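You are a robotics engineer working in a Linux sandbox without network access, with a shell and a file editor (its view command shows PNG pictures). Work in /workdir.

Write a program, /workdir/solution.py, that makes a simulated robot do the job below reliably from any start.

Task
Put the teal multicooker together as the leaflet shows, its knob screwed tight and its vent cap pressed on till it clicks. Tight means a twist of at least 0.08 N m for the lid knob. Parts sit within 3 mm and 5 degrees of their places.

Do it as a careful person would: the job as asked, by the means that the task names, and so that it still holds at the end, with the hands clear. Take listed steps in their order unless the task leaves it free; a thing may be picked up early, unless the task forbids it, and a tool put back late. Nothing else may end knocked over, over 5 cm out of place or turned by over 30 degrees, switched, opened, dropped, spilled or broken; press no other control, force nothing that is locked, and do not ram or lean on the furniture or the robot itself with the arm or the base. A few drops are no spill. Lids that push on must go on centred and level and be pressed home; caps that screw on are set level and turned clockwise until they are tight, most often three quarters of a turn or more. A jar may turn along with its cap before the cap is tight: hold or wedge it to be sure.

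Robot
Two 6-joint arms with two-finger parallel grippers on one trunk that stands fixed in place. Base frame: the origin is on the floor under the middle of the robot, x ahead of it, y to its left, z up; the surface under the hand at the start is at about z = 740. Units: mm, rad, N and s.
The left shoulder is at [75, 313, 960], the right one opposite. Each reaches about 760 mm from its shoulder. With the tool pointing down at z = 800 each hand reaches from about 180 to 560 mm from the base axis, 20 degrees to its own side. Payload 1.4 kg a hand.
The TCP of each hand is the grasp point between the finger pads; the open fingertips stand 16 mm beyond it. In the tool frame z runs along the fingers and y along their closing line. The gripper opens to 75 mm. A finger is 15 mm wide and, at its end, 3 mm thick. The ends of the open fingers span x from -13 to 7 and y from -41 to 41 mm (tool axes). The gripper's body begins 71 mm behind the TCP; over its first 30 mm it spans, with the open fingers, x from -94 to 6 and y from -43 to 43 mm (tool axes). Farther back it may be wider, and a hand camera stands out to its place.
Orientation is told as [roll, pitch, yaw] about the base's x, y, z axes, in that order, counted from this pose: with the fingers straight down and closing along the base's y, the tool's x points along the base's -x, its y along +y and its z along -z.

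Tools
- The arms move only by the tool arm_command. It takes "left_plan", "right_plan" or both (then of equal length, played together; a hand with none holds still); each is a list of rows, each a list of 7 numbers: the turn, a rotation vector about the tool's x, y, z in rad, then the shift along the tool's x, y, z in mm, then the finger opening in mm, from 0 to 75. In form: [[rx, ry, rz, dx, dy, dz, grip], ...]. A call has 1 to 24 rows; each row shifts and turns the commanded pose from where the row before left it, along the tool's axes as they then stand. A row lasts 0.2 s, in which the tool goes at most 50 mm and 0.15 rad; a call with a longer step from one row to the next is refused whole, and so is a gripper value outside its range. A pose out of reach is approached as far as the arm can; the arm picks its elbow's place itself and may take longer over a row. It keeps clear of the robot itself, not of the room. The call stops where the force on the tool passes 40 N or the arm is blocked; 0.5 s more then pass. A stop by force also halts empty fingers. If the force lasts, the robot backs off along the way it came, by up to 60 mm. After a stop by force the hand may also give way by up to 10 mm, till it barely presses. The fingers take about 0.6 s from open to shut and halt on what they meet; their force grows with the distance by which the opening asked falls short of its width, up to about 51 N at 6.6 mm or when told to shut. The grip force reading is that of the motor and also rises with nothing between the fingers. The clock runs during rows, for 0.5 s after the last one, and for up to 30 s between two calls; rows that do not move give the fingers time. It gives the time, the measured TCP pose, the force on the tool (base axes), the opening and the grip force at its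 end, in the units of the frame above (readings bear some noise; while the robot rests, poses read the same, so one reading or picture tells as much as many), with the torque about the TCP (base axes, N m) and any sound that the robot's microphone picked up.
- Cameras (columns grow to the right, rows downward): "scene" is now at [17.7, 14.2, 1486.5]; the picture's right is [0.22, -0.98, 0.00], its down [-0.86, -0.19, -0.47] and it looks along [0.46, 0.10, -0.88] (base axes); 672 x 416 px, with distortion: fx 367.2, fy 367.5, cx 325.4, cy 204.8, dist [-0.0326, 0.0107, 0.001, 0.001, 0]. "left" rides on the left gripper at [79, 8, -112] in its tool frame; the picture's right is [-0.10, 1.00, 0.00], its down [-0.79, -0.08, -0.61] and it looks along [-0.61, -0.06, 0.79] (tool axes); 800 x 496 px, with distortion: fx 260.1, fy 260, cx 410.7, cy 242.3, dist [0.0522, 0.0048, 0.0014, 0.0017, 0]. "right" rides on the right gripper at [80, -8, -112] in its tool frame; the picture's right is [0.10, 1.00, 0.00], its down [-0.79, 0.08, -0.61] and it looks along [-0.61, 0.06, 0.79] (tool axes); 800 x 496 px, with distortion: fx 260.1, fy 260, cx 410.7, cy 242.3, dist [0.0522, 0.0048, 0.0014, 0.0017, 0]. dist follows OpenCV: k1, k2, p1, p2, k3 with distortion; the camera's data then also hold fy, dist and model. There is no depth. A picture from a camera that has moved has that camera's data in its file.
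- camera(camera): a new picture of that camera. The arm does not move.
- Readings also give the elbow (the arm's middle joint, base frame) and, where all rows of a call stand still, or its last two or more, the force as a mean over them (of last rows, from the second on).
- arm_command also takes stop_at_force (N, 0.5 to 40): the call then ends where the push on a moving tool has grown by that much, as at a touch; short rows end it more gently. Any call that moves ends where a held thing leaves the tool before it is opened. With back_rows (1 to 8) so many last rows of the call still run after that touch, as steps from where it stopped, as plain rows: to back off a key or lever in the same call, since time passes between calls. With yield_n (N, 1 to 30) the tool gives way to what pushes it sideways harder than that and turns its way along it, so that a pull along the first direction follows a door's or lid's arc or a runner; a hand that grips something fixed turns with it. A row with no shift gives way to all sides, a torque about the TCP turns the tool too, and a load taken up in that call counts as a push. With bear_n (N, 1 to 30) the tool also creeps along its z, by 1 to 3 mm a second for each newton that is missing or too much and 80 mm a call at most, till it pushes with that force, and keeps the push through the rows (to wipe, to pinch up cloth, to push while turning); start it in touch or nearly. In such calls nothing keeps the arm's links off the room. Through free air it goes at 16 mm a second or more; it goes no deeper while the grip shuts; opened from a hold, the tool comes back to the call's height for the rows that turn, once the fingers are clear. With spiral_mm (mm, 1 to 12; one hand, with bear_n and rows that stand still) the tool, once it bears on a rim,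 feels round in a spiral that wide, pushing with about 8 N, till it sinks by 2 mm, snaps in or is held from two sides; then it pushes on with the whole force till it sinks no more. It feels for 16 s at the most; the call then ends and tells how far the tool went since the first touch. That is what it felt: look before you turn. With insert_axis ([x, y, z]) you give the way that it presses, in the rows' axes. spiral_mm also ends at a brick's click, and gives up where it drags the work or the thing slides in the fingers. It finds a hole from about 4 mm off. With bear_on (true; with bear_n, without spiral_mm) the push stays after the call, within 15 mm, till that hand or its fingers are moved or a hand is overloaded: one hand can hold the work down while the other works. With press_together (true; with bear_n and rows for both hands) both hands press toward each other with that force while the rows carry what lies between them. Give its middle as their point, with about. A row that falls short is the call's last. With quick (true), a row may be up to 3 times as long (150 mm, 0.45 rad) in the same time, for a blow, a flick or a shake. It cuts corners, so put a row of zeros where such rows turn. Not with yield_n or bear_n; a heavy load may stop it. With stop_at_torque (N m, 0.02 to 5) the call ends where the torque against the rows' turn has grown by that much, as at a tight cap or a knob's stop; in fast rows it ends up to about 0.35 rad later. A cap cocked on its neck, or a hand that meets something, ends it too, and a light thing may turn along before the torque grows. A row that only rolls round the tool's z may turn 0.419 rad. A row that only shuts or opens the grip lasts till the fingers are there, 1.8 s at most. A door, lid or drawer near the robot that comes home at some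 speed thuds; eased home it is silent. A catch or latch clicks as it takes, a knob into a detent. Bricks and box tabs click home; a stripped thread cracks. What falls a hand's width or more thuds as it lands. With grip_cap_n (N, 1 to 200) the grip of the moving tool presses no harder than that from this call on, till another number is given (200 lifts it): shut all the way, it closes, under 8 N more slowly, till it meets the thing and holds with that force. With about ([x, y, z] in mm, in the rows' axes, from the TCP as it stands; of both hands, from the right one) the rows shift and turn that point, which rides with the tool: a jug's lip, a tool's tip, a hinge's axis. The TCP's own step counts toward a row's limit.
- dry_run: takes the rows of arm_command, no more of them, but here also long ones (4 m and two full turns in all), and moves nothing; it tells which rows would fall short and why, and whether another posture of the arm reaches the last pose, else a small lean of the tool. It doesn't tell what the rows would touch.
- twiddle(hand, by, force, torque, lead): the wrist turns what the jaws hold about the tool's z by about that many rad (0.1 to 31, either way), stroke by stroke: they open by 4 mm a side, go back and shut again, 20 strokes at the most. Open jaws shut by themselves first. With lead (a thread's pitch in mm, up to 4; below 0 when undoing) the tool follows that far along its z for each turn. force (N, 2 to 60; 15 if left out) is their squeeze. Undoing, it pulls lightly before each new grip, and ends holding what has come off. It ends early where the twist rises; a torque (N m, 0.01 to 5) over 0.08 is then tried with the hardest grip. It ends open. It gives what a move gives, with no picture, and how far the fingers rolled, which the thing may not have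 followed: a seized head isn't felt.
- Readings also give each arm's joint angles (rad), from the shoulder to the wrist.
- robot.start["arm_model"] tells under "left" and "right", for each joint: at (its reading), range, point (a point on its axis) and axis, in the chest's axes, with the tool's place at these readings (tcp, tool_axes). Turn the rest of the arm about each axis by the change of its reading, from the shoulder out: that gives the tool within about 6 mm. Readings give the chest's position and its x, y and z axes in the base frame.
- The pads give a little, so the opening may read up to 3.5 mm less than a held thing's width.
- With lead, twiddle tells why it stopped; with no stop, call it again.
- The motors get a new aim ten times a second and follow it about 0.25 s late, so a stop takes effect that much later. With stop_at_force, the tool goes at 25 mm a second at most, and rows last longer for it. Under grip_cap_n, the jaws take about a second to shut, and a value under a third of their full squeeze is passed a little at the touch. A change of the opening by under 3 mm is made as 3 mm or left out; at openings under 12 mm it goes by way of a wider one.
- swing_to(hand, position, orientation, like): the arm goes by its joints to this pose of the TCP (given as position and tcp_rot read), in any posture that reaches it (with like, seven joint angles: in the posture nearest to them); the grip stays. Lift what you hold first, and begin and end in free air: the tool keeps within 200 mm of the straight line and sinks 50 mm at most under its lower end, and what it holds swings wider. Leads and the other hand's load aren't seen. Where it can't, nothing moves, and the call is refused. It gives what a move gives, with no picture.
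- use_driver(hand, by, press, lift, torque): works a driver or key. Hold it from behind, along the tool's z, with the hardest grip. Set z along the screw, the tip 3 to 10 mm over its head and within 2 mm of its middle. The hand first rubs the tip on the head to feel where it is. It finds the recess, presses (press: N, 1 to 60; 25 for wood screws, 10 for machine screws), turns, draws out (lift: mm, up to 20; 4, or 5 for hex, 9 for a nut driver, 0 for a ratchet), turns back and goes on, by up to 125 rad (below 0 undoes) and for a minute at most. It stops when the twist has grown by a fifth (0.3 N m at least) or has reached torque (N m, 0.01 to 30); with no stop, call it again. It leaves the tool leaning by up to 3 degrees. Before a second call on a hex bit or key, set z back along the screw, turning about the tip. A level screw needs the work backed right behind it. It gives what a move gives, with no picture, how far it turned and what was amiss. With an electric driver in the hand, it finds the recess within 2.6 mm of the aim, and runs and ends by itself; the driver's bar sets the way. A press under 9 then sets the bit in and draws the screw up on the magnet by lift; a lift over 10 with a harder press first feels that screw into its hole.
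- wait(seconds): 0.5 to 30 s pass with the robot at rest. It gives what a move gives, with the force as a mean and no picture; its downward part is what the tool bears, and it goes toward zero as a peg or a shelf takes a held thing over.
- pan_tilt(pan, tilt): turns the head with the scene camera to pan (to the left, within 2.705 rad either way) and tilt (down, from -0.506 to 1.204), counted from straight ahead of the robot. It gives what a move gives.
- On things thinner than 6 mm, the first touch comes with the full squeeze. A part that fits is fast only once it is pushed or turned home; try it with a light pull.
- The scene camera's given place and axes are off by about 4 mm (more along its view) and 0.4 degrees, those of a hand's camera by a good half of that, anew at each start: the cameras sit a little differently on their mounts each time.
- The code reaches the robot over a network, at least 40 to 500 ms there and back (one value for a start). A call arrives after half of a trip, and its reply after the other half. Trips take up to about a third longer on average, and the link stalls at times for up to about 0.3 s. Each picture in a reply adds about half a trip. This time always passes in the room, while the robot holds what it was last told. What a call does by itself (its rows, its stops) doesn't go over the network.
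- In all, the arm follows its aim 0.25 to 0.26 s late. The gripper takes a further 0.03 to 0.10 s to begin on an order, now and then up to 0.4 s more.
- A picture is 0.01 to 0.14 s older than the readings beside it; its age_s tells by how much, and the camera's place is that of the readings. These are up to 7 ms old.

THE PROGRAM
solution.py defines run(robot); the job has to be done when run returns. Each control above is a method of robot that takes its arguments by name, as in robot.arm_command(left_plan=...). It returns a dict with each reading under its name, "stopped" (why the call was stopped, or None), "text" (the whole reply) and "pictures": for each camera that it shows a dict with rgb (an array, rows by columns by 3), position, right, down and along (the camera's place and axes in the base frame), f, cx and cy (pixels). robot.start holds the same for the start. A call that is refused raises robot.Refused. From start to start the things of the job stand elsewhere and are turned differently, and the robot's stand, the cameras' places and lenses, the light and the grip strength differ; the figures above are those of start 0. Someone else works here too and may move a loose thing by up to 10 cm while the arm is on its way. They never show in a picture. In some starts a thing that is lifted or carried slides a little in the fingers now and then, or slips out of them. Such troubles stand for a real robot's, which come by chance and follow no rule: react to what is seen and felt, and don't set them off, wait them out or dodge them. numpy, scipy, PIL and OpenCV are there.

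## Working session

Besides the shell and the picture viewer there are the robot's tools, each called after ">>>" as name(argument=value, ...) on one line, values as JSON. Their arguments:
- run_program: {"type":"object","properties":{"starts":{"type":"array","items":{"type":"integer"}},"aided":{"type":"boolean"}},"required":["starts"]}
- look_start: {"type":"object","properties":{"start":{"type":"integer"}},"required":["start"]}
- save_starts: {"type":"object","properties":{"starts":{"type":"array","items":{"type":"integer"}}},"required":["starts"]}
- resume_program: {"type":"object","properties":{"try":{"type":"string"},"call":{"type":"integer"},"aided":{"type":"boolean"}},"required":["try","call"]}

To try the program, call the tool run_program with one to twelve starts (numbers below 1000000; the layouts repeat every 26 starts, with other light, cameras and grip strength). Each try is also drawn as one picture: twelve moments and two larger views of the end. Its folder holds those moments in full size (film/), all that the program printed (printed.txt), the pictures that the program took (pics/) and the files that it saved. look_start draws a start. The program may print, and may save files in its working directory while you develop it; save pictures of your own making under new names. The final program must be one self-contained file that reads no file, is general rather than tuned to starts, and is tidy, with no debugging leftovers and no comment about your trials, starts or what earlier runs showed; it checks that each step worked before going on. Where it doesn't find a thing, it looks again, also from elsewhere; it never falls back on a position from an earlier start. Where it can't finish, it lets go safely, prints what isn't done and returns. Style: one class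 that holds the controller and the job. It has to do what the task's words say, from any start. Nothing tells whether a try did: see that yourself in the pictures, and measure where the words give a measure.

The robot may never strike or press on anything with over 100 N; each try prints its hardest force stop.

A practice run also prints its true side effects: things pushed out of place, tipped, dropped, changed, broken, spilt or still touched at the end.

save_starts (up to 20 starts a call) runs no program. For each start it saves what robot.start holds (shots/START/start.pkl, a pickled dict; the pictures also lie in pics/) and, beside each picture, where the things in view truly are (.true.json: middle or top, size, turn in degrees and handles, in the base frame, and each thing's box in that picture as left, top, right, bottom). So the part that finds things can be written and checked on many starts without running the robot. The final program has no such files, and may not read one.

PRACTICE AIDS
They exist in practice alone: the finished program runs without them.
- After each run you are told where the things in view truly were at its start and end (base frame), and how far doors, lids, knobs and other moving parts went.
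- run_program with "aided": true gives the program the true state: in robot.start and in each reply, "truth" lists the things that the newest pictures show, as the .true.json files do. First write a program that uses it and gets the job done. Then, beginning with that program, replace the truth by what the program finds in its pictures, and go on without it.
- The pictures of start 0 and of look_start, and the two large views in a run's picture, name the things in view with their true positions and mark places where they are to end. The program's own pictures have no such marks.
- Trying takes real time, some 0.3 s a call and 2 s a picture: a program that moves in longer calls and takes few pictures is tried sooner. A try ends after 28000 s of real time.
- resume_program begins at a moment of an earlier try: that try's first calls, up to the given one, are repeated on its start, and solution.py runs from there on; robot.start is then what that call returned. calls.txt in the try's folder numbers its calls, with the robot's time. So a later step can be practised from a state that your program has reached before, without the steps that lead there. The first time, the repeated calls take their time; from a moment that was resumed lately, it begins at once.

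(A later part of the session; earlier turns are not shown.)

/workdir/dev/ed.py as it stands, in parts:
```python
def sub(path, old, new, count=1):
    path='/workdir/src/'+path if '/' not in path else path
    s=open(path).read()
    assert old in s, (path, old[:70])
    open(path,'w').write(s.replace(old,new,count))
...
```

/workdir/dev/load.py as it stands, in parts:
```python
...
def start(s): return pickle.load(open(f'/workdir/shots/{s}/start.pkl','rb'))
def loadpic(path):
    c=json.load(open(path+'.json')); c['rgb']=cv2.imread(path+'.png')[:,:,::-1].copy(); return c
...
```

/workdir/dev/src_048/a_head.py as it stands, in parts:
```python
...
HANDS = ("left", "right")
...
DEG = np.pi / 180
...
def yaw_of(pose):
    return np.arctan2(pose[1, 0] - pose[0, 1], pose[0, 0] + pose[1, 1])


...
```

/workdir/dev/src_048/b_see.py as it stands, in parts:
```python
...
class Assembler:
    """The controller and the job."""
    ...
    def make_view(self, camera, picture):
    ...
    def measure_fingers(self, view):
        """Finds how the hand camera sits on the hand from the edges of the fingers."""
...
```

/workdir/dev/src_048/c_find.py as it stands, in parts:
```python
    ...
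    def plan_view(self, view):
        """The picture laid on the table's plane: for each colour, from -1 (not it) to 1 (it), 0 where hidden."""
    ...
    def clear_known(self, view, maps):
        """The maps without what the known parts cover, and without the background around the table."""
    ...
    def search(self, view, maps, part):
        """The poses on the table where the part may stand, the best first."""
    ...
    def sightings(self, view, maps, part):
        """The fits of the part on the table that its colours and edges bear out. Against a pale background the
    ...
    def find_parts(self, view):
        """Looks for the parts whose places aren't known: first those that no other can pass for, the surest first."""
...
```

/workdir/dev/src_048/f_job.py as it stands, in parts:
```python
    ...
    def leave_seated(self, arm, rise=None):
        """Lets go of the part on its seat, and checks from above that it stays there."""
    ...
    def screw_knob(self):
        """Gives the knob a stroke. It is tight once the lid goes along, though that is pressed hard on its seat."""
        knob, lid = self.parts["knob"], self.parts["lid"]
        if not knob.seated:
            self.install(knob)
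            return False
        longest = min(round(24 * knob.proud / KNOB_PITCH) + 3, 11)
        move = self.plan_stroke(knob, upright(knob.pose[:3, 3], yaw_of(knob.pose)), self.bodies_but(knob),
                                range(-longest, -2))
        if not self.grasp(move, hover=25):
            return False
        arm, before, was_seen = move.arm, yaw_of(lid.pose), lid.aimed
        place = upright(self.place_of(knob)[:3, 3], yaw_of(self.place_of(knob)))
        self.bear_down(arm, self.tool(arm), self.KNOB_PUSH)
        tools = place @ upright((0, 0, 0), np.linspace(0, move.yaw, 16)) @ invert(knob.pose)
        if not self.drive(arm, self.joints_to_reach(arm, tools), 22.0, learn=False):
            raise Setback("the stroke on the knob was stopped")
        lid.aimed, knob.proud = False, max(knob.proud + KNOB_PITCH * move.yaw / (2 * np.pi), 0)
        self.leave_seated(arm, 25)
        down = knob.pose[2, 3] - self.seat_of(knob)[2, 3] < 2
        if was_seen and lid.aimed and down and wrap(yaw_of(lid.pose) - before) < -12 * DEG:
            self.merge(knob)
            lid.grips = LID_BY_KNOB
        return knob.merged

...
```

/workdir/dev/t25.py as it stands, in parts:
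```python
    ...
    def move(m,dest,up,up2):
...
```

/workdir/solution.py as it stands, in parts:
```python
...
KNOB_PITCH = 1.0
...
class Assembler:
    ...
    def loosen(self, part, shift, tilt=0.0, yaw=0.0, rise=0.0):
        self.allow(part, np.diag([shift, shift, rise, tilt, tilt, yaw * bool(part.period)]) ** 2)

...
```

```bash
cd /workdir; awk '$1>=44 && $1<=100' runs/048_start327/trace.txt | grep -v FRONT | cut -c1-250 | head -70
```

```text
 44 look left pot0.70 bas0.58  | pot [330.7 448.6 740.6]  inhand [ 7.6 65.7 85.4] [-0.8  0.   0.1] ERR [-1.   6.   0.1] ttilt 0
 45   slide l miss [-2.1 -0.6 -3.2] bias [ 3 -7  2  0 -3  1] push 1.5  
 46 look left pot0.68 bas0.63  | pot [328.7 448.4 759.7]  inhand [ 7.3 66.  85.5] [-1.  -0.   0.1] ERR [-0.8  5.6  0.2] ttilt 1
 46 INSERT pot
 48   travel left [ 62.3  15.  176.5 109.1 166.4 -14.8] bias [ 1.5 -1.3  7.8 -7.9 -1.8  2.2]
 49 look left coo0.82 pot0.68 bas0.65 rac0.86 lid0.88  | pot [351.4 166.6 869.7] off [ 0.1 -1.2 90.2] tilt 0.4 yaw 0.0 inhand [ 7.3 66.  85.5] [-0.9  0.   0.1] ERR [ 1.1  1.7 -0.8] ttilt 0 | cooker [351.3 167.8 740. ]  ERR [-1.3  2.1  2.4] ttilt 0 dy
 50   slide l miss [ 0.1 -0.1  1.2] bias [ 0  3  5 -6  0  0] push 1.5 off [ 0.1 -0.1 74.5] tilt 0.4 yaw 0.0 
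 51 look left coo0.69 pot0.65 bas0.62 rac0.89  | pot [350.7 167.1 853.9] off [-0.6 -0.8 74.4] tilt 0.4 yaw 0.0 inhand [ 7.5 66.  85.4] [-1.   0.1  0.1] ERR [ 0.4  2.1 -0.6] ttilt 0 | cooker [351.3 167.9 740. ]  ERR [-1.2  2.2  2.4] ttilt 0 dyaw 0
 52   slide l miss [-0.3 -0.1  0.6] bias [-2  7  1 -3  2 -2] push 1.5 off [-0.3 -0.1 72. ] tilt 0.4 yaw 0.0 
 53   slide l miss [-0.9 -0.5 -1.3] bias [-2  4  3 -4  0 -2] push 1.5 off [-0.9 -0.5 67.1] tilt 0.4 yaw 0.0 
 54   slide l miss [-0.4 -0.5 -0.9] bias [-2  0  5 -6 -1 -2] push 1.5 off [-0.4 -0.5 67.4] tilt 0.3 yaw 0.0 
 55   slide l miss [-0.4 -0.4 -0.4] bias [-2 -3  8 -8 -2 -3] push 1.5 off [-0.4 -0.4 67.4] tilt 0.3 yaw 0.0 
 56   slide l miss [ 1.7 -0.8  1. ] bias [-2 -3  8 -8 -2 -3] push 1.5 off [ 1.7 -0.8 59.3] tilt 0.3 yaw 0.0 
 57   slide l miss [ 0.6  0.3 -1.4] bias [-2 -3  8 -8 -2 -3] push 0.0 off [ 0.6  0.3 42.9] tilt 0.3 yaw 0.0 
 58   slide l miss [ 0.3 -0.4 -0.6] bias [-2 -3  8 -8 -2 -3] push 0.0 off [ 0.3 -0.4 28.6] tilt 0.4 yaw 0.0 
 59   slide l miss [ 0.6 -0.2 -0.2] bias [-2 -3  8 -8 -2 -3] push 0.0 off [ 0.6 -0.2 14.1] tilt 0.3 yaw 0.0 
 60   slide l miss [ 0.7 -0.3  0.7] bias [-2 -3  8 -8 -2 -3] push 0.0 off [ 0.7 -0.3 -0. ] tilt 0.4 yaw 0.0 
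 61   slide l miss [1.5 0.1 4.6] bias [-2 -3  8 -8 -2 -3] push 0.0 off [ 1.5  0.1 -0.4] tilt 0.6 yaw 0.0 
 62   slide l miss [-0.1 -0.9  0.8] bias [-2 -3  8 -8 -2 -3] push -0.0 off [ 1.4 -0.8  0.4] tilt 0.9 yaw 0.0 
 63 look left coo0.51 pot0.79  | pot [352.7 168.1 780.2] off [1.4 0.2 0.7] tilt 0.8 yaw 0.0 inhand [ 7.8 66.3 85. ] [-1.3  0.4  0.2] ERR [ 1.1  2.2 -0.3] ttilt 1 | cooker [351.3 167.9 740. ]  ERR [-1.2  2.2  2.4] ttilt 0 dyaw 0
 63 LETGO
 64   slide l miss [0.1 0.1 0.1] bias [-2 -3  8 -8 -2 -3] push -0.0 off [1.5 0.3 0.7] tilt 0.8 yaw 0.0 
 65   fingers 18 17.6
 67 look left coo0.58 pot0.35 bas0.65  | cooker [351.  168.3 740. ]  ERR [-1.5  2.7  2.4] ttilt 0 dyaw 0 | pot [350.9 169.3 779.5] off [-0.1  1.  -0. ] tilt 0.0 yaw 0.0 ERR [-1.1  3.3 -0. ] ttilt 0
 67 RECOVER Setback: the pot isn't down in its place.
 70 look scene coo0.70 pot0.83 lid0.80 bas0.82 rac0.98 pad0.78 cup0.98 kno1.00 cap0.94 
 70 TAKE pot left cost 4.2 heading 345 kind 1 tilt 24 spot None yaw 60 t 56
 71   travel left [  26.3   23.6  182.6   83.9  205.2 -127.3] bias [ 4.1  3.4  1.2 -2.2 -1.  -3.1]
 72 look left coo0.44 pot0.77 rac0.91 lid0.67 kno0.99  | pot [353.3 165.8 778.2] off [-1.  -1.  -1.3] tilt 0.8 yaw 0.0 ERR [ 0.8 -0.4 -1.3] ttilt 0
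 73   slide l miss [-1.6 -1.4 -0.9] bias [ 2  5 -4  1 -3 -2] push 0.0  
 74   slide l miss [-1.8 -1.1 -0.6] bias [-1  8 -9  4 -2 -2] push 0.0  
 75   slide l miss [ 0.1 -0.3  0.3] bias [-2  9 -9  4 -1 -1] push 0.0  
 76 look left coo0.56 pot0.69 rac0.93 lid0.76 kno0.96  | pot [353.1 166.  778.4] off [-1.2 -0.6 -1.1] tilt 0.7 yaw 0.0 ERR [ 0.7 -0.2 -1.1] ttilt 0
 77   slide l miss [ 1.8 -0.9  1.9] bias [-2  7 -2  0 -1 -1] push 0.0  
 78   slide l miss [ 0.7 -1.1  0.9] bias [-4  6  2 -2  0 -2] push 0.0  
 79 look left coo0.65 pot0.62 rac0.94 lid0.72 kno0.99  | pot [353.2 166.  778.4] off [-1.3 -0.6 -1.1] tilt 0.8 yaw 0.0 ERR [ 0.6 -0.2 -1.1] ttilt 0
 80   fingers 0 3.2
 81 look left coo0.59 pot0.72 kno0.99  | pot [354.6 165.2 779. ] off [ 0.1 -1.2 -0.5] tilt 0.6 yaw 0.0 inhand [ 30.1 -62.2  81.1] [ 0.5  0.4 -0.2] ERR [ 2.5 -0.2 -1.5] ttilt 0
 82   slide l miss [-2.9  1.1 -4.3] bias [-4  0 -2 -3 -1  0] push 1.5 off [-2.8 -0.1 79. ] tilt 1.1 yaw 0.0 
 83   slide l miss [ 1.2 -0.6  0.7] bias [-4  1 -1 -1 -1 -1] push 1.5 off [ 1.3 -1.9 84. ] tilt 0.7 yaw 0.0 
 84 look left coo0.84 pot0.59 rac0.98 lid0.86 kno0.99  | pot [354.7 163.6 863.6] off [ 0.2 -3.3 84.1] tilt 0.7 yaw 0.0 inhand [ 29.4 -63.9  82.2] [ 0.7  0.5 -0.3] ERR [ 1.6 -1.9 -0.9] ttilt 0
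 84 INSERT pot
 85   travel left [ 20.    1.1 193.7  79.  175.4 -28.7] bias [ -5.6   1.9   7.7 -10.1  -1.8  -1.7]
 86 look left coo0.83 pot0.72 bas0.73 pad0.58  | pot [351.5 166.  870.1] off [-2.9 -1.1 90.6] tilt 0.2 yaw 0.0 inhand [ 31.1 -64.3  80.6] [ 0.6  0.4 -0.3] ERR [ 2.6  1.2 -0.4] ttilt 1 | cooker [354.5 167.1 740. ]  ERR [2.  1.4 2.4] ttilt 0 dyaw 0
 87   slide l miss [-0.8 -0.6  0.4] bias [-5  5  4 -8 -4 -1] push 1.5 off [-0.8 -0.6 73.7] tilt 0.2 yaw 0.0 
 88 look left coo0.76 pot0.65 bas0.72 pad0.58 lid0.78  | pot [353.1 166.3 853.7] off [-1.3 -0.7 74.2] tilt 0.2 yaw 0.0 inhand [ 31.4 -64.4  80.2] [ 0.6  0.4 -0.3] ERR [2.1 1.5 0.2] ttilt 1 | cooker [354.5 167.1 740. ]  ERR [1.9 1.4 2.4] ttilt 0 dyaw 
 89   slide l miss [ 0.6 -1.1  0.9] bias [-6  7  4 -7 -5 -3] push 1.5 off [ 0.6 -1.1 72.1] tilt 0.3 yaw 0.0 
 90   slide l miss [ 0.7 -0.1  0.6] bias [-5  7  4 -6 -7 -3] push 1.5 off [ 0.7 -0.1 68.9] tilt 0.2 yaw 0.0 
 91   slide l miss [ 0.8  1.8 -1.1] bias [-3  6  4 -5 -4 -2] push 1.5 off [ 0.8  1.8 66.7] tilt 0.3 yaw 0.0 
 92   slide l miss [ 0.7  1.2 -0.9] bias [-2  4  5 -5 -2 -1] push 1.5 off [ 0.7  1.2 66.9] tilt 0.2 yaw 0.0 
 93   slide l miss [ 0.3  0.9 -0.9] bias [-2  2  5 -4 -1  1] push 1.5 off [ 0.3  0.9 66.9] tilt 0.2 yaw 0.0 
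 94   slide l miss [ 0.3  0.9 -0.9] bias [-1  0  5 -4  0  2] push 1.5 off [ 0.3  0.9 66.9] tilt 0.2 yaw 0.0 
 95   slide l miss [-0.3 -0.2 -0.9] bias [-2 -1  4 -3  1  2] push 1.5 off [-0.3 -0.2 66.9] tilt 0.1 yaw 0.0 
 96   slide l miss [0.5 1.  1.9] bias [-2 -1  4 -3  1  2] push 1.5 off [ 0.5  1.  60.2] tilt 0.1 yaw 0.0 
 97   slide l miss [-0.3  0.9  0.5] bias [-2 -1  4 -3  1  2] push 0.0 off [-0.3  0.9 45.6] tilt 0.3 yaw 0.0 
 98   slide l miss [-0.4  1.2 -0.3] bias [-2 -1  4 -3  1  2] push 0.0 off [-0.4  1.2 29.9] tilt 0.1 yaw 0.0 
 99   slide l miss [ 0.1  0.7 -0.4] bias [-2 -1  4 -3  1  2] push 0.0 off [ 0.1  0.7 14.7] tilt 0.2 yaw 0.0 
100   slide l miss [0.5 0.8 1. ] bias [-2 -1  4 -3  1  2] push 0.0 off [0.5 0.8 1.2] tilt 0.2 yaw 0.0 
```

```bash
cd /workdir; python3 - <<'E'
exec(open('dev/ed.py').read())
sub('src/f_job.py','''        lid.aimed, knob.proud = False, max(knob.proud + KNOB_PITCH * move.yaw / (2 * np.pi), 0)
        self.leave_seated(arm, 25)
''','''        lid.aimed, knob.proud = False, max(knob.proud + KNOB_PITCH * move.yaw / (2 * np.pi), 0)
        self.loosen(self.parts["basket"], 0.7)
        self.leave_seated(arm, 25)
''')
E
diff -r src dev/src_048; awk 'length>120' src/*.py; ./mk.sh src/z_run.py; cp solution.py final_v4.py; rm -rf dev/src_049; cp -r src dev/src_049; grep -n "open(\|truth\|import " solution.py; grep -c "^class " solution.py; tail -8 solution.py; cat dev/ends045.py
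```

```text
diff -r src/f_job.py dev/src_048/f_job.py
355d354
<         self.loosen(self.parts["basket"], 0.7)
1995 solution.py
9:import itertools
10:from collections import namedtuple
11:from functools import partial
12:from types import SimpleNamespace
14:import cv2
15:import numpy as np
16:from scipy.spatial import ConvexHull
17:from scipy.spatial.transform import Rotation
1
        while steps and self.complete(steps[0][1]):
            steps.pop(0)
        self.complete(self.empty_hands)
        print("Not done: " + ", ".join(words for words, _ in steps) + "." if steps else "The multicooker is together.")


def run(robot):
    Assembler(robot).run()
import numpy as np
# start: cooker(x,y,yaw), pot, basket, lid(x,y,yaw), cup(x,y,yaw), paddle(x,y,yaw), cap, knob
D={
3001:[(353,107,-75),(355,107),(355,108),(354,109,-75),(328,208,16),(382,8,-80),(365,67),(354,109)],
3002:[(361,83,-60),(362,85),(362,84),(363,84,-61),(312,175,-151),(415,-6,119),(384,46),(363,84)],
3003:[(363,139,-76),(365,139),(365,139),(366,139,-74),(340,240,15),(392,40,-75),(378,98),(366,139)],
3004:[(418,103,-90),(420,102),(420,103),(419,104,-91),(421,206,180),(421,-2,90),(419,61),(419,104)],
3005:[(351,165,-76),(352,167),(352,165),(353,166,-76),(328,266,-76),(380,65,104),(363,124),(353,166)],
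3006:[(326,42,-106),(328,40),(327,41),(326,42,-106),(356,141,164),(301,-59,-107),(314,1),(326,42)],
3007:[(335,45,75),(334,47),(333,47),(332,47,75),(305,-54,75),(360,146,-105),(343,89),(332,47)],
3008:[(328,-39,-135),(328,-41),(328,-40),(328,-41,-134),(402,33,-45),(257,-115,-134),(298,-72),(328,-41)],
3009:[(390,161,-76),(391,161),(392,161),(392,163,-76),(367,262,-167),(417,61,-76),(402,121),(392,163)],
3010:[(335,135,89),(332,134),(333,135),(333,136,90),(332,32,89),(334,240,-91),(333,179),(333,136)],
3011:[(371,25,-120),(375,23),(374,24),(373,25,-120),(425,114,60),(322,-66,-120),(351,-13),(373,25)],
3012:[(353,101,-77),(354,101),(354,100),(355,101,-77),(331,202,13),(380,1,-77),(364,59),(355,101)],
}
w=lambda a,p:(a+p/2)%p-p/2
for s,(c,pot,bas,lid,cup,pad,cap,knob) in D.items():
    a=np.radians(c[2]); ex=np.array([np.cos(a),np.sin(a)]); ey=np.array([-ex[1],ex[0]])
    o=np.array(c[:2])+2.5*ey
    n=lambda p,q:np.linalg.norm(np.array(p[:2])-q)
    print(s,"pot %.1f basket %.1f lid %.1f/%+d cap %.1f knob %.1f cup %.1f/%+d paddle %.1f/%+d"%(n(pot,o),n(bas,o),n(lid,o),w(lid[2]-c[2],360),n(cap,o+43.1*ex),n(knob,o),n(cup,o-104*ex),w(cup[2]-c[2],90),n(pad,o+104*ex),w(pad[2]-c[2],180)))
```

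>>> run_program(starts=[4001,4002,4003,4004,4005,4006,4007,4008,4009,4010,4011,4012], aided=false)

```text
start 4001: the program ran to its end; ended at 800 s after 536 calls; force stops 0; side effects: none; picture: runs/049_start4001/film.png
truly, at the start (base frame, mm): mini multicooker middle [485.0, 71.0, 792.0], turned -177.0 degrees; inner pot middle [366.0, 361.0, 782.0], turned -91.0 degrees; steam rack middle [551.0, -214.0, 765.0], turned -4.0 degrees; steamer basket middle [547.0, 253.0, 763.0], turned -95.0 degrees; steel lid middle [358.0, -159.0, 763.0], turned 49.0 degrees; drip cup middle [569.0, 398.0, 766.0], turned 60.0 degrees; rice paddle middle [423.0, 250.0, 807.0], turned 85.0 degrees; vent cap middle [400.0, -327.0, 749.0], turned 13.0 degrees; lid knob middle [536.0, -63.0, 755.0], turned 137.0 degrees; rice cooker plug middle [524.0, 670.0, 963.0], turned 90.0 degrees; rice cooker cord middle [604.0, 688.0, 922.0]
truly, at the end (base frame, mm): mini multicooker middle [343.0, 107.0, 792.0], turned -90.0 degrees; inner pot middle [345.0, 106.0, 822.0], turned -123.0 degrees; steamer basket middle [345.0, 107.0, 870.0], turned -171.0 degrees; steel lid middle [345.0, 108.0, 909.0], turned -91.0 degrees; drip cup middle [347.0, 210.0, 801.0], turned 0.0 degrees; rice paddle middle [346.0, 3.0, 842.0], turned 90.0 degrees; vent cap middle [344.0, 65.0, 913.0], turned 88.0 degrees; lid knob middle [345.0, 108.0, 935.0], turned 166.0 degrees
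The multicooker is together.

start 4002: the program ran to its end; ended at 850 s after 516 calls; force stops 0; side effects: none; picture: runs/049_start4002/film.png
truly, at the start (base frame, mm): mini multicooker middle [374.0, 137.0, 792.0], turned 174.0 degrees; inner pot middle [325.0, 350.0, 782.0], turned -97.0 degrees; steam rack middle [525.0, -72.0, 765.0], turned -91.0 degrees; steamer basket middle [507.0, 345.0, 763.0], turned 8.0 degrees; steel lid middle [301.0, -128.0, 763.0], turned 165.0 degrees; drip cup middle [574.0, 487.0, 766.0], turned -38.0 degrees; rice paddle middle [361.0, 518.0, 807.0], turned 134.0 degrees; vent cap middle [590.0, -182.0, 749.0], turned 117.0 degrees; lid knob middle [462.0, -237.0, 755.0], turned 35.0 degrees; rice cooker plug middle [524.0, 770.0, 963.0], turned 90.0 degrees
truly, at the end (base frame, mm): mini multicooker middle [351.0, 107.0, 792.0], turned -90.0 degrees; inner pot middle [352.0, 106.0, 822.0], turned 165.0 degrees; steamer basket middle [353.0, 107.0, 870.0], turned -45.0 degrees; steel lid middle [354.0, 108.0, 909.0], turned -91.0 degrees; drip cup middle [354.0, 210.0, 801.0], turned 180.0 degrees; rice paddle middle [354.0, 3.0, 842.0], turned 90.0 degrees; vent cap middle [353.0, 65.0, 913.0], turned 175.0 degrees; lid knob middle [354.0, 108.0, 935.0], turned 93.0 degrees
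The multicooker is together.

start 4003: the program ran to its end; ended at 748 s after 546 calls; force stops 0; side effects: none; picture: runs/049_start4003/film.png
truly, at the start (base frame, mm): mini multicooker middle [431.0, 85.0, 792.0], turned -100.0 degrees; inner pot middle [380.0, 308.0, 782.0], turned -89.0 degrees; steam rack middle [550.0, -175.0, 765.0], turned 94.0 degrees; steamer basket middle [558.0, 436.0, 763.0], turned 81.0 degrees; steel lid middle [334.0, -167.0, 763.0], turned -170.0 degrees; drip cup middle [433.0, 442.0, 766.0], turned -173.0 degrees; rice paddle middle [504.0, 317.0, 807.0], turned -48.0 degrees; vent cap middle [563.0, 170.0, 749.0], turned -2.0 degrees; lid knob middle [553.0, -273.0, 755.0], turned 87.0 degrees; rice cooker cord middle [604.0, 738.0, 922.0]
truly, at the end (base frame, mm): mini multicooker middle [431.0, 85.0, 792.0], turned -100.0 degrees; inner pot middle [432.0, 85.0, 822.0], turned -100.0 degrees; steamer basket middle [433.0, 86.0, 870.0], turned 21.0 degrees; steel lid middle [433.0, 87.0, 909.0], turned -100.0 degrees; drip cup middle [452.0, 187.0, 801.0], turned 81.0 degrees; rice paddle middle [416.0, -18.0, 842.0], turned -100.0 degrees; vent cap middle [425.0, 45.0, 913.0], turned -11.0 degrees; lid knob middle [433.0, 87.0, 935.0], turned 138.0 degrees
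The multicooker is together.

start 4004: the program ran to its end; ended at 1068 s after 548 calls; force stops 0; side effects: none; picture: runs/049_start4004/film.png
truly, at the start (base frame, mm): mini multicooker middle [416.0, 121.0, 792.0], turned -3.0 degrees; inner pot middle [370.0, 354.0, 782.0], turned -100.0 degrees; steam rack middle [579.0, -87.0, 765.0], turned -85.0 degrees; steamer basket middle [560.0, 358.0, 763.0], turned -98.0 degrees; steel lid middle [369.0, -224.0, 763.0], turned 4.0 degrees; drip cup middle [535.0, 501.0, 766.0], turned -135.0 degrees; rice paddle middle [420.0, 481.0, 807.0], turned -163.0 degrees; vent cap middle [545.0, -249.0, 749.0], turned 138.0 degrees; lid knob middle [391.0, -70.0, 755.0], turned 120.0 degrees; rice cooker plug middle [574.0, 770.0, 963.0], turned 90.0 degrees
truly, at the end (base frame, mm): mini multicooker middle [421.0, 152.0, 792.0], turned 45.0 degrees; inner pot middle [421.0, 155.0, 822.0], turned -165.0 degrees; steamer basket middle [419.0, 155.0, 870.0], turned 179.0 degrees; steel lid middle [418.0, 155.0, 909.0], turned 45.0 degrees; drip cup middle [345.0, 82.0, 801.0], turned -136.0 degrees; rice paddle middle [492.0, 227.0, 842.0], turned 45.0 degrees; vent cap middle [448.0, 186.0, 913.0], turned -177.0 degrees; lid knob middle [418.0, 155.0, 935.0], turned 151.0 degrees
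Setback: the cooker isn't where it was.
Setback: the cap isn't where it was.
The multicooker is together.

start 4005: the program ran to its end; ended at 916 s after 536 calls; force stops 0; side effects: none; picture: runs/049_start4005/film.png
truly, at the start (base frame, mm): mini multicooker middle [500.0, 148.0, 792.0], turned 4.0 degrees; inner pot middle [425.0, 359.0, 782.0], turned -77.0 degrees; steam rack middle [635.0, -114.0, 765.0], turned -106.0 degrees; steamer basket middle [619.0, 361.0, 763.0], turned -35.0 degrees; steel lid middle [461.0, -156.0, 763.0], turned -16.0 degrees; drip cup middle [375.0, 493.0, 766.0], turned -80.0 degrees; rice paddle middle [443.0, 542.0, 807.0], turned 55.0 degrees; vent cap middle [680.0, 1.0, 749.0], turned 158.0 degrees; lid knob middle [514.0, -349.0, 755.0], turned -16.0 degrees
truly, at the end (base frame, mm): mini multicooker middle [412.0, 126.0, 792.0], turned -90.0 degrees; inner pot middle [415.0, 125.0, 822.0], turned -113.0 degrees; steamer basket middle [414.0, 126.0, 870.0], turned -114.0 degrees; steel lid middle [414.0, 127.0, 909.0], turned -90.0 degrees; drip cup middle [413.0, 230.0, 801.0], turned -180.0 degrees; rice paddle middle [415.0, 22.0, 842.0], turned 90.0 degrees; vent cap middle [414.0, 84.0, 913.0], turned -171.0 degrees; lid knob middle [414.0, 127.0, 935.0], turned 31.0 degrees
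The multicooker is together.

start 4006: the program crashed; ended at 214 s after 141 calls; force stops 0; side effects: none; picture: runs/049_start4006/film.png
truly, at the start (base frame, mm): mini multicooker middle [387.0, 113.0, 792.0], turned 103.0 degrees; inner pot middle [364.0, 380.0, 782.0], turned -87.0 degrees; steam rack middle [581.0, 27.0, 765.0], turned -179.0 degrees; steamer basket middle [573.0, 352.0, 763.0], turned -89.0 degrees; steel lid middle [354.0, -171.0, 763.0], turned -17.0 degrees; drip cup middle [504.0, 500.0, 766.0], turned -60.0 degrees; rice paddle middle [363.0, 546.0, 807.0], turned 37.0 degrees; vent cap middle [508.0, -81.0, 749.0], turned 34.0 degrees; lid knob middle [550.0, -196.0, 755.0], turned -1.0 degrees
truly, at the end (base frame, mm): mini multicooker middle [387.0, 113.0, 792.0], turned 103.0 degrees; inner pot middle [383.0, 112.0, 822.0], turned -151.0 degrees; steamer basket middle [383.0, 112.0, 870.0], turned -106.0 degrees; steel lid middle [381.0, 96.0, 915.0], turned 90.0 degrees; drip cup middle [504.0, 500.0, 766.0], turned -60.0 degrees; rice paddle middle [363.0, 546.0, 807.0], turned 37.0 degrees; vent cap middle [508.0, -81.0, 749.0], turned 34.0 degrees; lid knob middle [550.0, -196.0, 755.0], turned -1.0 degrees
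Setback: the lid slipped out of the fingers.
Traceback (most recent call last):
  File "solution.py", line 1995, in run
    Assembler(robot).run()
    ~~~~~~~~~~~~~~~~~~~~^^
  File "solution.py", line 1988, in run
    while steps and self.complete(steps[0][1]):
                    ~~~~~~~~~~~~~^^^^^^^^^^^^^
  File "solution.py", line 1962, in complete
    if step():
       ~~~~^^
  File "solution.py", line 1832, in install
    if self.take(move):
       ~~~~~~~~~^^^^^^
  File "solution.py", line 1621, in take
    if not self.grasp(move):
           ~~~~~~~~~~^^^^^^
  File "solution.py", line 1590, in grasp
    view = self.look(arm.hand, part, *[self.parts["lid"]] * (part.seated and part.name in LID_WITH))
                                      ~~~~~~~~~~~~~~~~~~~~^~~~~~~~~~~~~~~~~~~~~~~~~~~~~~~~~~~~~~~~~
TypeError: can't multiply sequence by non-int of type 'numpy.bool'

start 4007: the program ran to its end; ended at 1078 s after 570 calls; force stops 0; side effects: none; picture: runs/049_start4007/film.png
truly, at the start (base frame, mm): mini multicooker middle [525.0, 34.0, 792.0], turned -7.0 degrees; inner pot middle [431.0, 326.0, 782.0], turned 97.0 degrees; steam rack middle [618.0, -186.0, 765.0], turned -41.0 degrees; steamer basket middle [614.0, 289.0, 763.0], turned -124.0 degrees; steel lid middle [441.0, -186.0, 763.0], turned 176.0 degrees; drip cup middle [376.0, 202.0, 766.0], turned 64.0 degrees; rice paddle middle [471.0, 470.0, 807.0], turned 150.0 degrees; vent cap middle [579.0, -347.0, 749.0], turned 103.0 degrees; lid knob middle [523.0, -334.0, 755.0], turned -32.0 degrees
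truly, at the end (base frame, mm): mini multicooker middle [418.0, 58.0, 792.0], turned 61.0 degrees; inner pot middle [416.0, 58.0, 822.0], turned 33.0 degrees; steamer basket middle [416.0, 59.0, 870.0], turned 177.0 degrees; steel lid middle [415.0, 60.0, 909.0], turned 62.0 degrees; drip cup middle [366.0, -31.0, 801.0], turned 61.0 degrees; rice paddle middle [467.0, 150.0, 842.0], turned 61.0 degrees; vent cap middle [436.0, 98.0, 913.0], turned 134.0 degrees; lid knob middle [415.0, 60.0, 935.0], turned 14.0 degrees
Setback: the cooker isn't where it was.
Setback: the paddle isn't where it was.
The multicooker is together.

start 4008: the program ran to its end; ended at 808 s after 558 calls; force stops 0; side effects: none; picture: runs/049_start4008/film.png
truly, at the start (base frame, mm): mini multicooker middle [474.0, 136.0, 792.0], turned -10.0 degrees; inner pot middle [377.0, 372.0, 782.0], turned 8.0 degrees; steam rack middle [565.0, -176.0, 765.0], turned 76.0 degrees; steamer basket middle [559.0, 350.0, 763.0], turned -81.0 degrees; steel lid middle [371.0, -120.0, 763.0], turned 97.0 degrees; drip cup middle [438.0, 559.0, 766.0], turned 102.0 degrees; rice paddle middle [522.0, 559.0, 807.0], turned -94.0 degrees; vent cap middle [446.0, -258.0, 749.0], turned 84.0 degrees; lid knob middle [511.0, -332.0, 755.0], turned 2.0 degrees
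truly, at the end (base frame, mm): mini multicooker middle [372.0, 136.0, 792.0], turned -76.0 degrees; inner pot middle [373.0, 137.0, 822.0], turned -6.0 degrees; steamer basket middle [374.0, 137.0, 870.0], turned -124.0 degrees; steel lid middle [374.0, 136.0, 909.0], turned -76.0 degrees; drip cup middle [349.0, 237.0, 801.0], turned 14.0 degrees; rice paddle middle [401.0, 36.0, 842.0], turned -76.0 degrees; vent cap middle [385.0, 95.0, 913.0], turned 128.0 degrees; lid knob middle [374.0, 136.0, 935.0], turned 60.0 degrees
Setback: the rack isn't where it was.
Setback: the rack isn't where it was.
Setback: the cap isn't where it was.
The multicooker is together.

start 4009: the program ran to its end; ended at 797 s after 523 calls; force stops 0; side effects: none; picture: runs/049_start4009/film.png
truly, at the start (base frame, mm): mini multicooker middle [441.0, -10.0, 792.0], turned 174.0 degrees; inner pot middle [325.0, 348.0, 782.0], turned -74.0 degrees; steam rack middle [532.0, -295.0, 765.0], turned -105.0 degrees; steamer basket middle [520.0, 246.0, 763.0], turned -103.0 degrees; steel lid middle [346.0, -301.0, 763.0], turned -42.0 degrees; drip cup middle [396.0, 189.0, 766.0], turned 121.0 degrees; rice paddle middle [498.0, 371.0, 807.0], turned 46.0 degrees; vent cap middle [554.0, -431.0, 749.0], turned -113.0 degrees; lid knob middle [444.0, -441.0, 755.0], turned 52.0 degrees; rice cooker cord middle [604.0, 638.0, 922.0]; leaflet middle [736.0, -270.0, 873.0], turned 90.0 degrees
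truly, at the end (base frame, mm): mini multicooker middle [334.0, 39.0, 792.0], turned 90.0 degrees; inner pot middle [330.0, 38.0, 822.0], turned -167.0 degrees; steamer basket middle [331.0, 39.0, 870.0], turned -141.0 degrees; steel lid middle [331.0, 40.0, 909.0], turned 89.0 degrees; drip cup middle [331.0, -64.0, 801.0], turned -91.0 degrees; rice paddle middle [333.0, 143.0, 842.0], turned 90.0 degrees; vent cap middle [331.0, 83.0, 913.0], turned -54.0 degrees; lid knob middle [331.0, 40.0, 935.0], turned 110.0 degrees
Setback: the rack isn't where it was.
The multicooker is together.

start 4010: the program ran to its end; ended at 913 s after 516 calls; force stops 0; side effects: none; picture: runs/049_start4010/film.png
truly, at the start (base frame, mm): mini multicooker middle [396.0, 50.0, 792.0], turned -58.0 degrees; inner pot middle [310.0, 351.0, 782.0], turned -176.0 degrees; steam rack middle [538.0, -189.0, 765.0], turned -101.0 degrees; steamer basket middle [557.0, 305.0, 763.0], turned 92.0 degrees; steel lid middle [410.0, -375.0, 763.0], turned -128.0 degrees; drip cup middle [428.0, 472.0, 766.0], turned -67.0 degrees; rice paddle middle [613.0, 99.0, 807.0], turned 126.0 degrees; vent cap middle [432.0, -159.0, 749.0], turned 140.0 degrees; lid knob middle [590.0, -329.0, 755.0], turned 128.0 degrees; rice cooker cord middle [604.0, 688.0, 922.0]
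truly, at the end (base frame, mm): mini multicooker middle [329.0, -76.0, 792.0], turned -90.0 degrees; inner pot middle [331.0, -75.0, 822.0], turned 40.0 degrees; steamer basket middle [332.0, -75.0, 870.0], turned 25.0 degrees; steel lid middle [332.0, -76.0, 909.0], turned -90.0 degrees; drip cup middle [331.0, 27.0, 801.0], turned 180.0 degrees; rice paddle middle [613.0, 99.0, 807.0], turned 126.0 degrees; vent cap middle [332.0, -119.0, 913.0], turned -174.0 degrees; lid knob middle [332.0, -76.0, 935.0], turned 173.0 degrees
Setback: the paddle isn't where it was.
Setback: the paddle isn't where it was.
Setback: the paddle isn't where it was.
Setback: the paddle isn't where it was.
Setback: the paddle isn't where it was.
Setback: the paddle isn't where it was.
Setback: the right hand is held up.
Not done: putting the paddle in its place, checking the whole.

start 4011: the program ran to its end; ended at 967 s after 517 calls; force stops 0; side effects: none; picture: runs/049_start4011/film.png
truly, at the start (base frame, mm): mini multicooker middle [464.0, 65.0, 792.0], turned 5.0 degrees; inner pot middle [362.0, 343.0, 782.0], turned 99.0 degrees; steam rack middle [541.0, -244.0, 765.0], turned -86.0 degrees; steamer basket middle [538.0, 285.0, 763.0], turned -96.0 degrees; steel lid middle [351.0, -169.0, 763.0], turned 27.0 degrees; drip cup middle [579.0, 417.0, 766.0], turned 154.0 degrees; rice paddle middle [494.0, 432.0, 807.0], turned -149.0 degrees; vent cap middle [379.0, -333.0, 749.0], turned -29.0 degrees; lid knob middle [482.0, -101.0, 755.0], turned -20.0 degrees; rice cooker cord middle [604.0, 688.0, 922.0]
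truly, at the end (base frame, mm): mini multicooker middle [323.0, 80.0, 792.0], turned -75.0 degrees; inner pot middle [327.0, 81.0, 822.0], turned 23.0 degrees; steamer basket middle [326.0, 81.0, 870.0], turned -132.0 degrees; steel lid middle [325.0, 81.0, 909.0], turned -75.0 degrees; drip cup middle [300.0, 181.0, 801.0], turned 15.0 degrees; rice paddle middle [353.0, -19.0, 842.0], turned 105.0 degrees; vent cap middle [336.0, 39.0, 913.0], turned 32.0 degrees; lid knob middle [325.0, 81.0, 935.0], turned 10.0 degrees
Setback: the cooker slipped out of the fingers.
Setback: the rack isn't where it was.
The multicooker is together.

start 4012: the program ran to its end; ended at 856 s after 514 calls; force stops 0; side effects: none; picture: runs/049_start4012/film.png
truly, at the start (base frame, mm): mini multicooker middle [510.0, 109.0, 792.0], turned -92.0 degrees; inner pot middle [405.0, 363.0, 782.0], turned 143.0 degrees; steam rack middle [592.0, -112.0, 765.0], turned 69.0 degrees; steamer basket middle [579.0, 339.0, 763.0], turned -90.0 degrees; steel lid middle [381.0, -158.0, 763.0], turned -94.0 degrees; drip cup middle [504.0, 507.0, 766.0], turned 40.0 degrees; rice paddle middle [396.0, 548.0, 807.0], turned 48.0 degrees; vent cap middle [459.0, -292.0, 749.0], turned 135.0 degrees; lid knob middle [618.0, -243.0, 755.0], turned 91.0 degrees; rice cooker plug middle [574.0, 770.0, 963.0], turned 90.0 degrees
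truly, at the end (base frame, mm): mini multicooker middle [360.0, 134.0, 792.0], turned -75.0 degrees; inner pot middle [363.0, 134.0, 822.0], turned 113.0 degrees; steamer basket middle [362.0, 135.0, 870.0], turned -170.0 degrees; steel lid middle [361.0, 135.0, 909.0], turned -75.0 degrees; drip cup middle [336.0, 235.0, 801.0], turned -75.0 degrees; rice paddle middle [391.0, 34.0, 842.0], turned -74.0 degrees; vent cap middle [372.0, 94.0, 913.0], turned -168.0 degrees; lid knob middle [361.0, 135.0, 935.0], turned 151.0 degrees
The multicooker is together.
```

```bash
cd /workdir; ls runs/049_start4010 | head; ls runs/049_start4010/pics | wc -l; tail -90 runs/049_start4010/calls.txt | cut -c1-150
```

```text
calls.txt
film
film.png
pics
printed.txt
solution.py
314
427 693.1 s arm_command
428 693.2 s camera
429 699.5 s arm_command
430 702.6 s arm_command
431 702.7 s camera
432 704.1 s arm_command
433 704.2 s camera
434 705.9 s arm_command
435 706.8 s arm_command
436 707.6 s arm_command
437 708.4 s arm_command
438 709.2 s arm_command
439 710.0 s arm_command
440 710.8 s arm_command
441 711.6 s arm_command
442 712.5 s arm_command
443 713.8 s arm_command
444 714.7 s arm_command
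445 715.5 s arm_command
446 715.6 s camera
447 717.2 s arm_command
448 718.4 s arm_command
449 719.8 s arm_command
450 719.9 s camera
451 724.9 s arm_command
452 725.0 s camera
453 725.2 s camera
454 732.1 s arm_command
455 732.1 s camera
456 734.1 s arm_command
457 734.9 s arm_command
458 735.0 s camera
459 736.9 s arm_command
460 737.7 s arm_command
461 738.5 s arm_command
462 739.2 s arm_command
463 739.3 s camera
464 741.4 s arm_command
465 746.8 s arm_command
466 747.6 s arm_command
467 747.7 s camera
468 754.5 s arm_command
469 754.6 s camera
470 757.1 s arm_command
471 761.1 s arm_command
472 761.2 s camera
473 768.8 s arm_command
474 768.9 s camera
475 772.2 s arm_command
476 777.0 s arm_command
477 777.0 s camera
478 784.5 s arm_command
479 784.6 s camera
480 787.8 s arm_command
481 792.9 s arm_command
482 793.0 s camera
483 799.6 s arm_command
484 799.7 s camera
485 802.5 s arm_command
486 808.3 s arm_command
487 809.5 s arm_command
488 809.6 s camera
489 816.0 s arm_command
490 816.1 s camera
491 818.8 s arm_command
492 824.6 s arm_command
493 826.6 s arm_command
494 826.7 s camera
495 831.7 s arm_command
496 831.8 s camera
497 840.0 s arm_command
498 843.0 s arm_command
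499 843.2 s camera
500 852.0 s arm_command
501 855.6 s arm_command
502 855.7 s camera
503 865.3 s arm_command
504 868.9 s arm_command
505 869.0 s camera
506 879.5 s arm_command
507 884.3 s arm_command
508 884.4 s camera
509 894.2 s arm_command
510 898.8 s arm_command
511 898.9 s camera
512 905.8 s arm_command
513 905.9 s camera
514 908.2 s arm_command
515 909.2 s arm_command
516 913.4 s arm_command
```

View /workdir/runs/049_start4010/film.png

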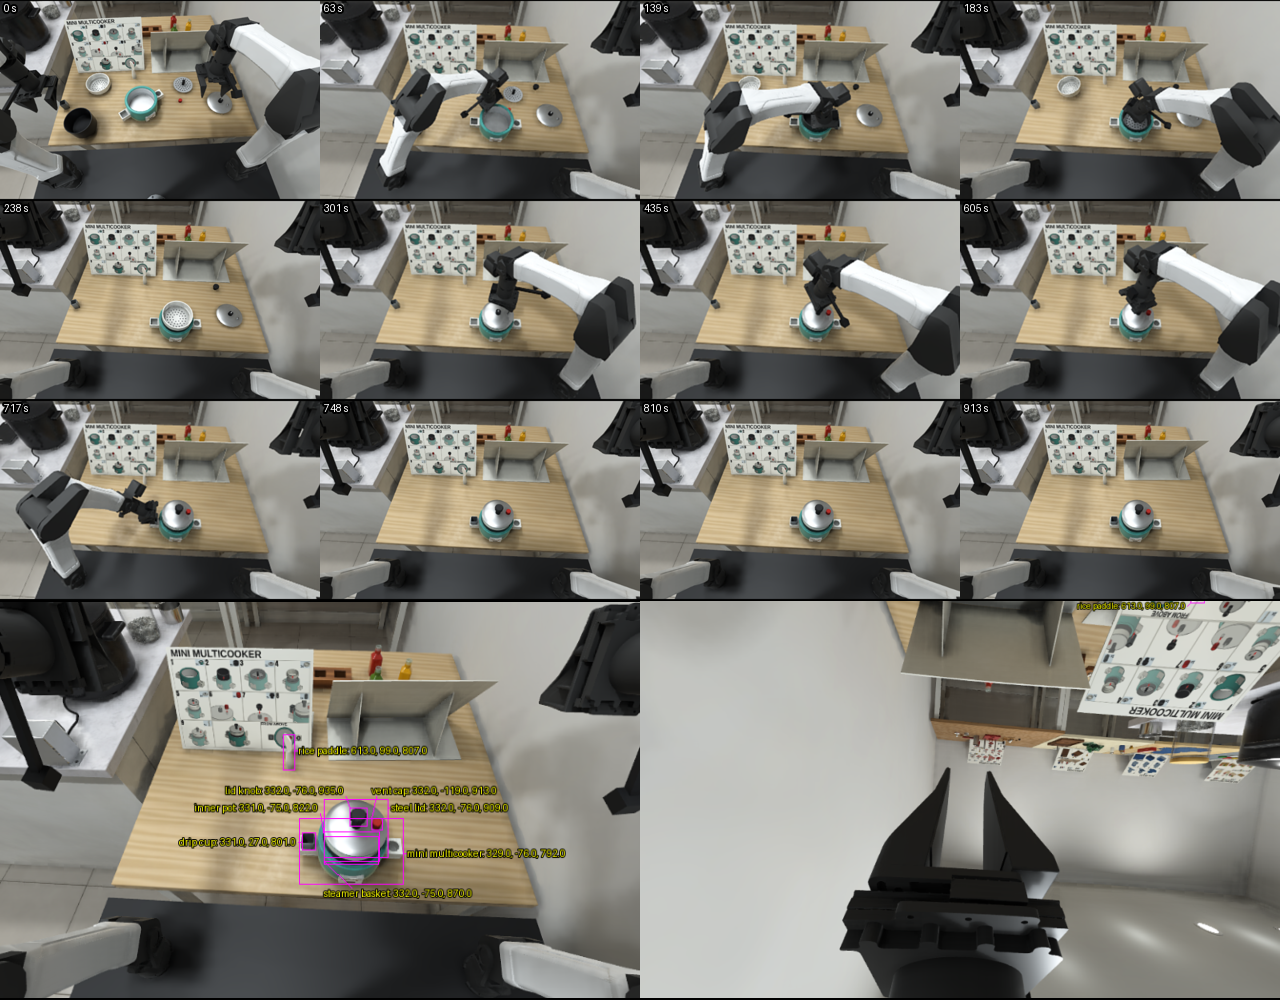

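```bash
cd /workdir; cat dev/resume.py dev/p16.py dev/rec.py; tail -25 runs/049_start4006/calls.txt | cut -c1-150
```

```text
def restore(robot, folder, i):
    """The Assembler as it was just before look i of an earlier try (resume at call i - 1)."""
    rec = Recorder(robot)
    log = pickle.load(open("/workdir/runs/%s/log.pkl" % folder, "rb"))
    A = Assembler(SimpleNamespace(start=log[0][2])); A.robot = rec
    vars(A).update(pickle.load(open("/workdir/runs/%s/s%03d.pkl" % (folder, i), "rb")))
    for q in A.parts.values():
        q.grips = LID_BY_KNOB if q.name == "lid" and A.parts["knob"].merged else GRIPS[q.name]
        q.shape = SHAPES[q.name] if q.name != "lid" or not A.parts["cap"].merged else LID_WITH["knob" if A.parts["knob"].merged else "cap"]
    for q in A.parts.values(): vars(q).update({k:v for k,v in vars(A.make_part(q.name,q.rows)).items() if k not in vars(q)}); q.failures=A.make_part(q.name,q.rows).failures
    for a in A.arms.values(): vars(a).setdefault('skew', np.zeros(3))
    rec.log = [("start", {}, log[0][2])] + [("x", {}, {"pictures": {}})] * (i - 1)
    instrument(A, rec); A.h0 = np.eye(3); A.searched = True
    return A, rec

def run(robot):
    A, rec = restore(robot, "042_start241", 81)
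    A.parts["rack"].fallen = True; A.searched = False
    try:
        steps = list(A.steps())[2:]
        while steps and A.complete(steps[0][1]):
            steps.pop(0)
        A.complete(A.empty_hands)
        print("left", [w for w, _ in steps])
        endcheck(A, rec)
    finally:
        rec.save()


# ---- development hooks
import pickle, sys, traceback
np.set_printoptions(precision=1, suppress=True, linewidth=220)


class Recorder:
    def __init__(self, robot):
        self.robot, self.Refused = robot, robot.Refused
        self.start = robot.start
        self.log = [("start", {}, self.slim(robot.start))]

    def slim(self, reply):
        r = dict(reply)
        r["pictures"] = {k: {a: b for a, b in v.items() if a != "rgb"} for k, v in r.get("pictures", {}).items()}
        return r

    def __getattr__(self, name):
        def call(**kw):
            reply = getattr(self.robot, name)(**kw)
            self.log.append((name, kw, self.slim(reply)))
            return reply
        return call

    def save(self):
        pickle.dump(self.log, open("log.pkl", "wb"))
117 174.8 s arm_command
118 175.8 s arm_command
119 175.9 s camera
120 181.5 s arm_command
121 182.5 s arm_command
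122 182.6 s camera
123 184.0 s arm_command
124 184.0 s camera
125 185.4 s arm_command
126 185.5 s camera
127 186.6 s arm_command
128 187.4 s arm_command
129 188.6 s arm_command
130 188.7 s camera
131 190.1 s arm_command
132 190.9 s arm_command
133 190.9 s camera
134 197.4 s arm_command
135 201.6 s arm_command
136 202.8 s arm_command
137 206.2 s arm_command
138 206.3 s camera
139 210.1 s arm_command
140 210.2 s camera
141 214.4 s arm_command
```

```bash
cd /workdir; python3 - <<'E'
import glob,json,os,numpy as np,cv2
F=sorted(glob.glob('runs/049_start4010/pics/*.png'),key=lambda f:int(os.path.basename(f).split('_')[0]))
for f in F[:18]+F[-26:]:
    c=json.load(open(f[:-4]+'.json')); p=np.array(c['position']); a=np.array(c['along'])
    print(os.path.basename(f),p.round(), 'aims at',(p+a*(p[2]-800)/-a[2]).round()[:2])
E
```

```text
000_scene.png [  22.   -3. 1489.] aims at [425. -23.]
000_left.png [ 212.  418. 1099.] aims at [438. 399.]
000_right.png [ 239. -243. 1101.] aims at [ 474. -218.]
005_scene.png [  24.    4. 1492.] aims at [468.  26.]
008_left.png [312. 152. 982.] aims at [553.  76.]
011_left.png [296. 144. 951.] aims at [532.  73.]
014_left.png [299. 147. 917.] aims at [486.  86.]
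018_left.png [301. 150. 916.] aims at [483.  88.]
021_left.png [302. 150. 935.] aims at [516.  76.]
024_left.png [301.  44. 944.] aims at [ 463. -144.]
034_left.png [296.  49. 969.] aims at [ 455. -143.]
037_scene.png [  24.    4. 1492.] aims at [468.  26.]
038_scene.png [  24.    4. 1492.] aims at [468.  26.]
040_left.png [260. 237. 958.] aims at [466. 392.]
043_left.png [260. 237. 933.] aims at [426. 367.]
047_left.png [262. 234. 908.] aims at [396. 342.]
051_left.png [264. 234. 909.] aims at [401. 343.]
053_left.png [262. 234. 928.] aims at [422. 363.]
468_left.png [335. 158. 881.] aims at [  260. -1003.]
481_left.png [335. 158. 849.] aims at [ 298. -461.]
486_left.png [334. 159. 887.] aims at [ 265. -863.]
488_scene.png [  24.    4. 1492.] aims at [468.  26.]
489_scene.png [  24.    4. 1492.] aims at [468.  26.]
491_right.png [493.  17. 936.] aims at [-1323. -1414.]
494_right.png [498.  28. 910.] aims at [ -970. -1124.]
499_right.png [498.  24. 863.] aims at [-437. -767.]
503_scene.png [  24.    4. 1492.] aims at [468.  26.]
505_left.png [482.  15. 942.] aims at [-3346. -2310.]
508_scene.png [  24.    4. 1492.] aims at [468.  26.]
510_right.png [524. -96. 945.] aims at [3492. 1939.]
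513_scene.png [  24.    4. 1492.] aims at [468.  26.]
515_right.png [524. -98. 914.] aims at [  74. -413.]
518_scene.png [  24.    4. 1492.] aims at [468.  26.]
520_left.png [561. 435. 958.] aims at [2017. -634.]
524_scene.png [  24.    4. 1492.] aims at [468.  26.]
526_left.png [552. 432. 925.] aims at [-102.  886.]
530_scene.png [  24.    4. 1492.] aims at [468.  26.]
532_left.png [ 213.  309. 1089.] aims at [554. 281.]
535_right.png [ 214. -308. 1089.] aims at [ 554. -289.]
538_left.png [ 173.  188. 1091.] aims at [395. -73.]
541_right.png [ 174. -191. 1086.] aims at [393.  67.]
545_left.png [ 338.  373. 1110.] aims at [413. 138.]
548_right.png [ 337. -383. 1103.] aims at [ 424. -139.]
550_right.png [ 518. -366.  975.] aims at [1132. -275.]
```

>>> save_starts(starts=[4010,4006])

```text
shots/4010: start.pkl, pics/000_scene.true.json, pics/000_right.true.json, pics/000_left.true.json
shots/4006: start.pkl, pics/000_scene.true.json, pics/000_right.true.json, pics/000_left.true.json
```

```bash
cd /workdir; cat > dev/t70.py <<'E'
exec(open('/workdir/dev/load.py').read())
def fresh(s,pic):
    st=start(s); A=Assembler(SimpleNamespace(start=st))
    for h in HANDS: A.measure_fingers(A.make_view(h,st['pictures'][h]))
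    for a in A.arms.values(): a.joints=A.PARKED.copy(); a.gap=40
    v=A.make_view('scene',loadpic(pic)); v.shares={}
    return A,v
if __name__=='__main__':
    A,v=fresh(4010,'runs/049_start4010/pics/005_scene')
    A.find_parts(v)
    for p in A.parts.values(): print(p.name,None if p.pose is None else p.pose[:3,3])
    p=A.parts['paddle']; p.pose=None
    maps=A.clear_known(v,A.plan_view(v))
    for s,pose in A.search(v,maps,p): print('cand %.2f'%s,pose[:3,3],yaw_of(pose)/DEG)
    for s,_,f in A.sightings(v,maps,p): print('sight %.2f share %.2f sought %.0f'%(s,f.share,f.sought),f.pose[:3,3],round(yaw_of(f.pose)/DEG))
    im=np.clip(v.rgb[:,:,::-1]*0.85,0,255).astype(np.uint8)
    a=cv2.resize(im[60:230,160:520],None,fx=4,fy=4,interpolation=cv2.INTER_CUBIC)
    b=[cv2.resize(cv2.imread('runs/049_start4010/pics/%s.png'%n),(720,446)) for n in ('491_right','499_right','505_left','520_left')]
    cv2.imwrite('v.png',np.vstack([a,np.hstack(b[:2]),np.hstack(b[2:])]))
E
python3 dev/t70.py
```

```text
cooker [401.3  48.1 740. ]
pot [314.1 352.3 740. ]
rack [ 544.8 -190.7  740. ]
basket [562.3 304.5 740. ]
lid [ 415.  -378.3  740. ]
cap [ 435.5 -159.7  740. ]
knob [ 596.2 -331.5  740. ]
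cup [432.7 474.3 740. ]
paddle [619.6  99.3 740. ]
cand 0.59 [622.1 101.5 740. ] 105.0
cand 0.50 [656.1 -21.5 740. ] 89.99999999999999
cand 0.48 [ 589.3 -328.3  740. ] 149.99999999999997
cand 0.44 [ 653.8 -193.6  740. ] 74.99999999999999
cand 0.39 [602.3 310.  740. ] 15.000000000000002
cand 0.39 [601.  277.2 740. ] 15.000000000000002
sight 1.40 share 0.82 sought 45 [619.4  99.3 740. ] 115
sight 1.39 share 0.81 sought 45 [620.2  99.3 740. ] 127
sight 1.19 share 0.61 sought 46 [619.3  99.4 740. ] 164
sight 1.25 share 0.67 sought 49 [619.4  99.4 740. ] -164
sight 1.26 share 0.67 sought 49 [619.   99.2 740. ] -137
sight 1.25 share 0.67 sought 45 [619.3  99.3 740. ] -108
```

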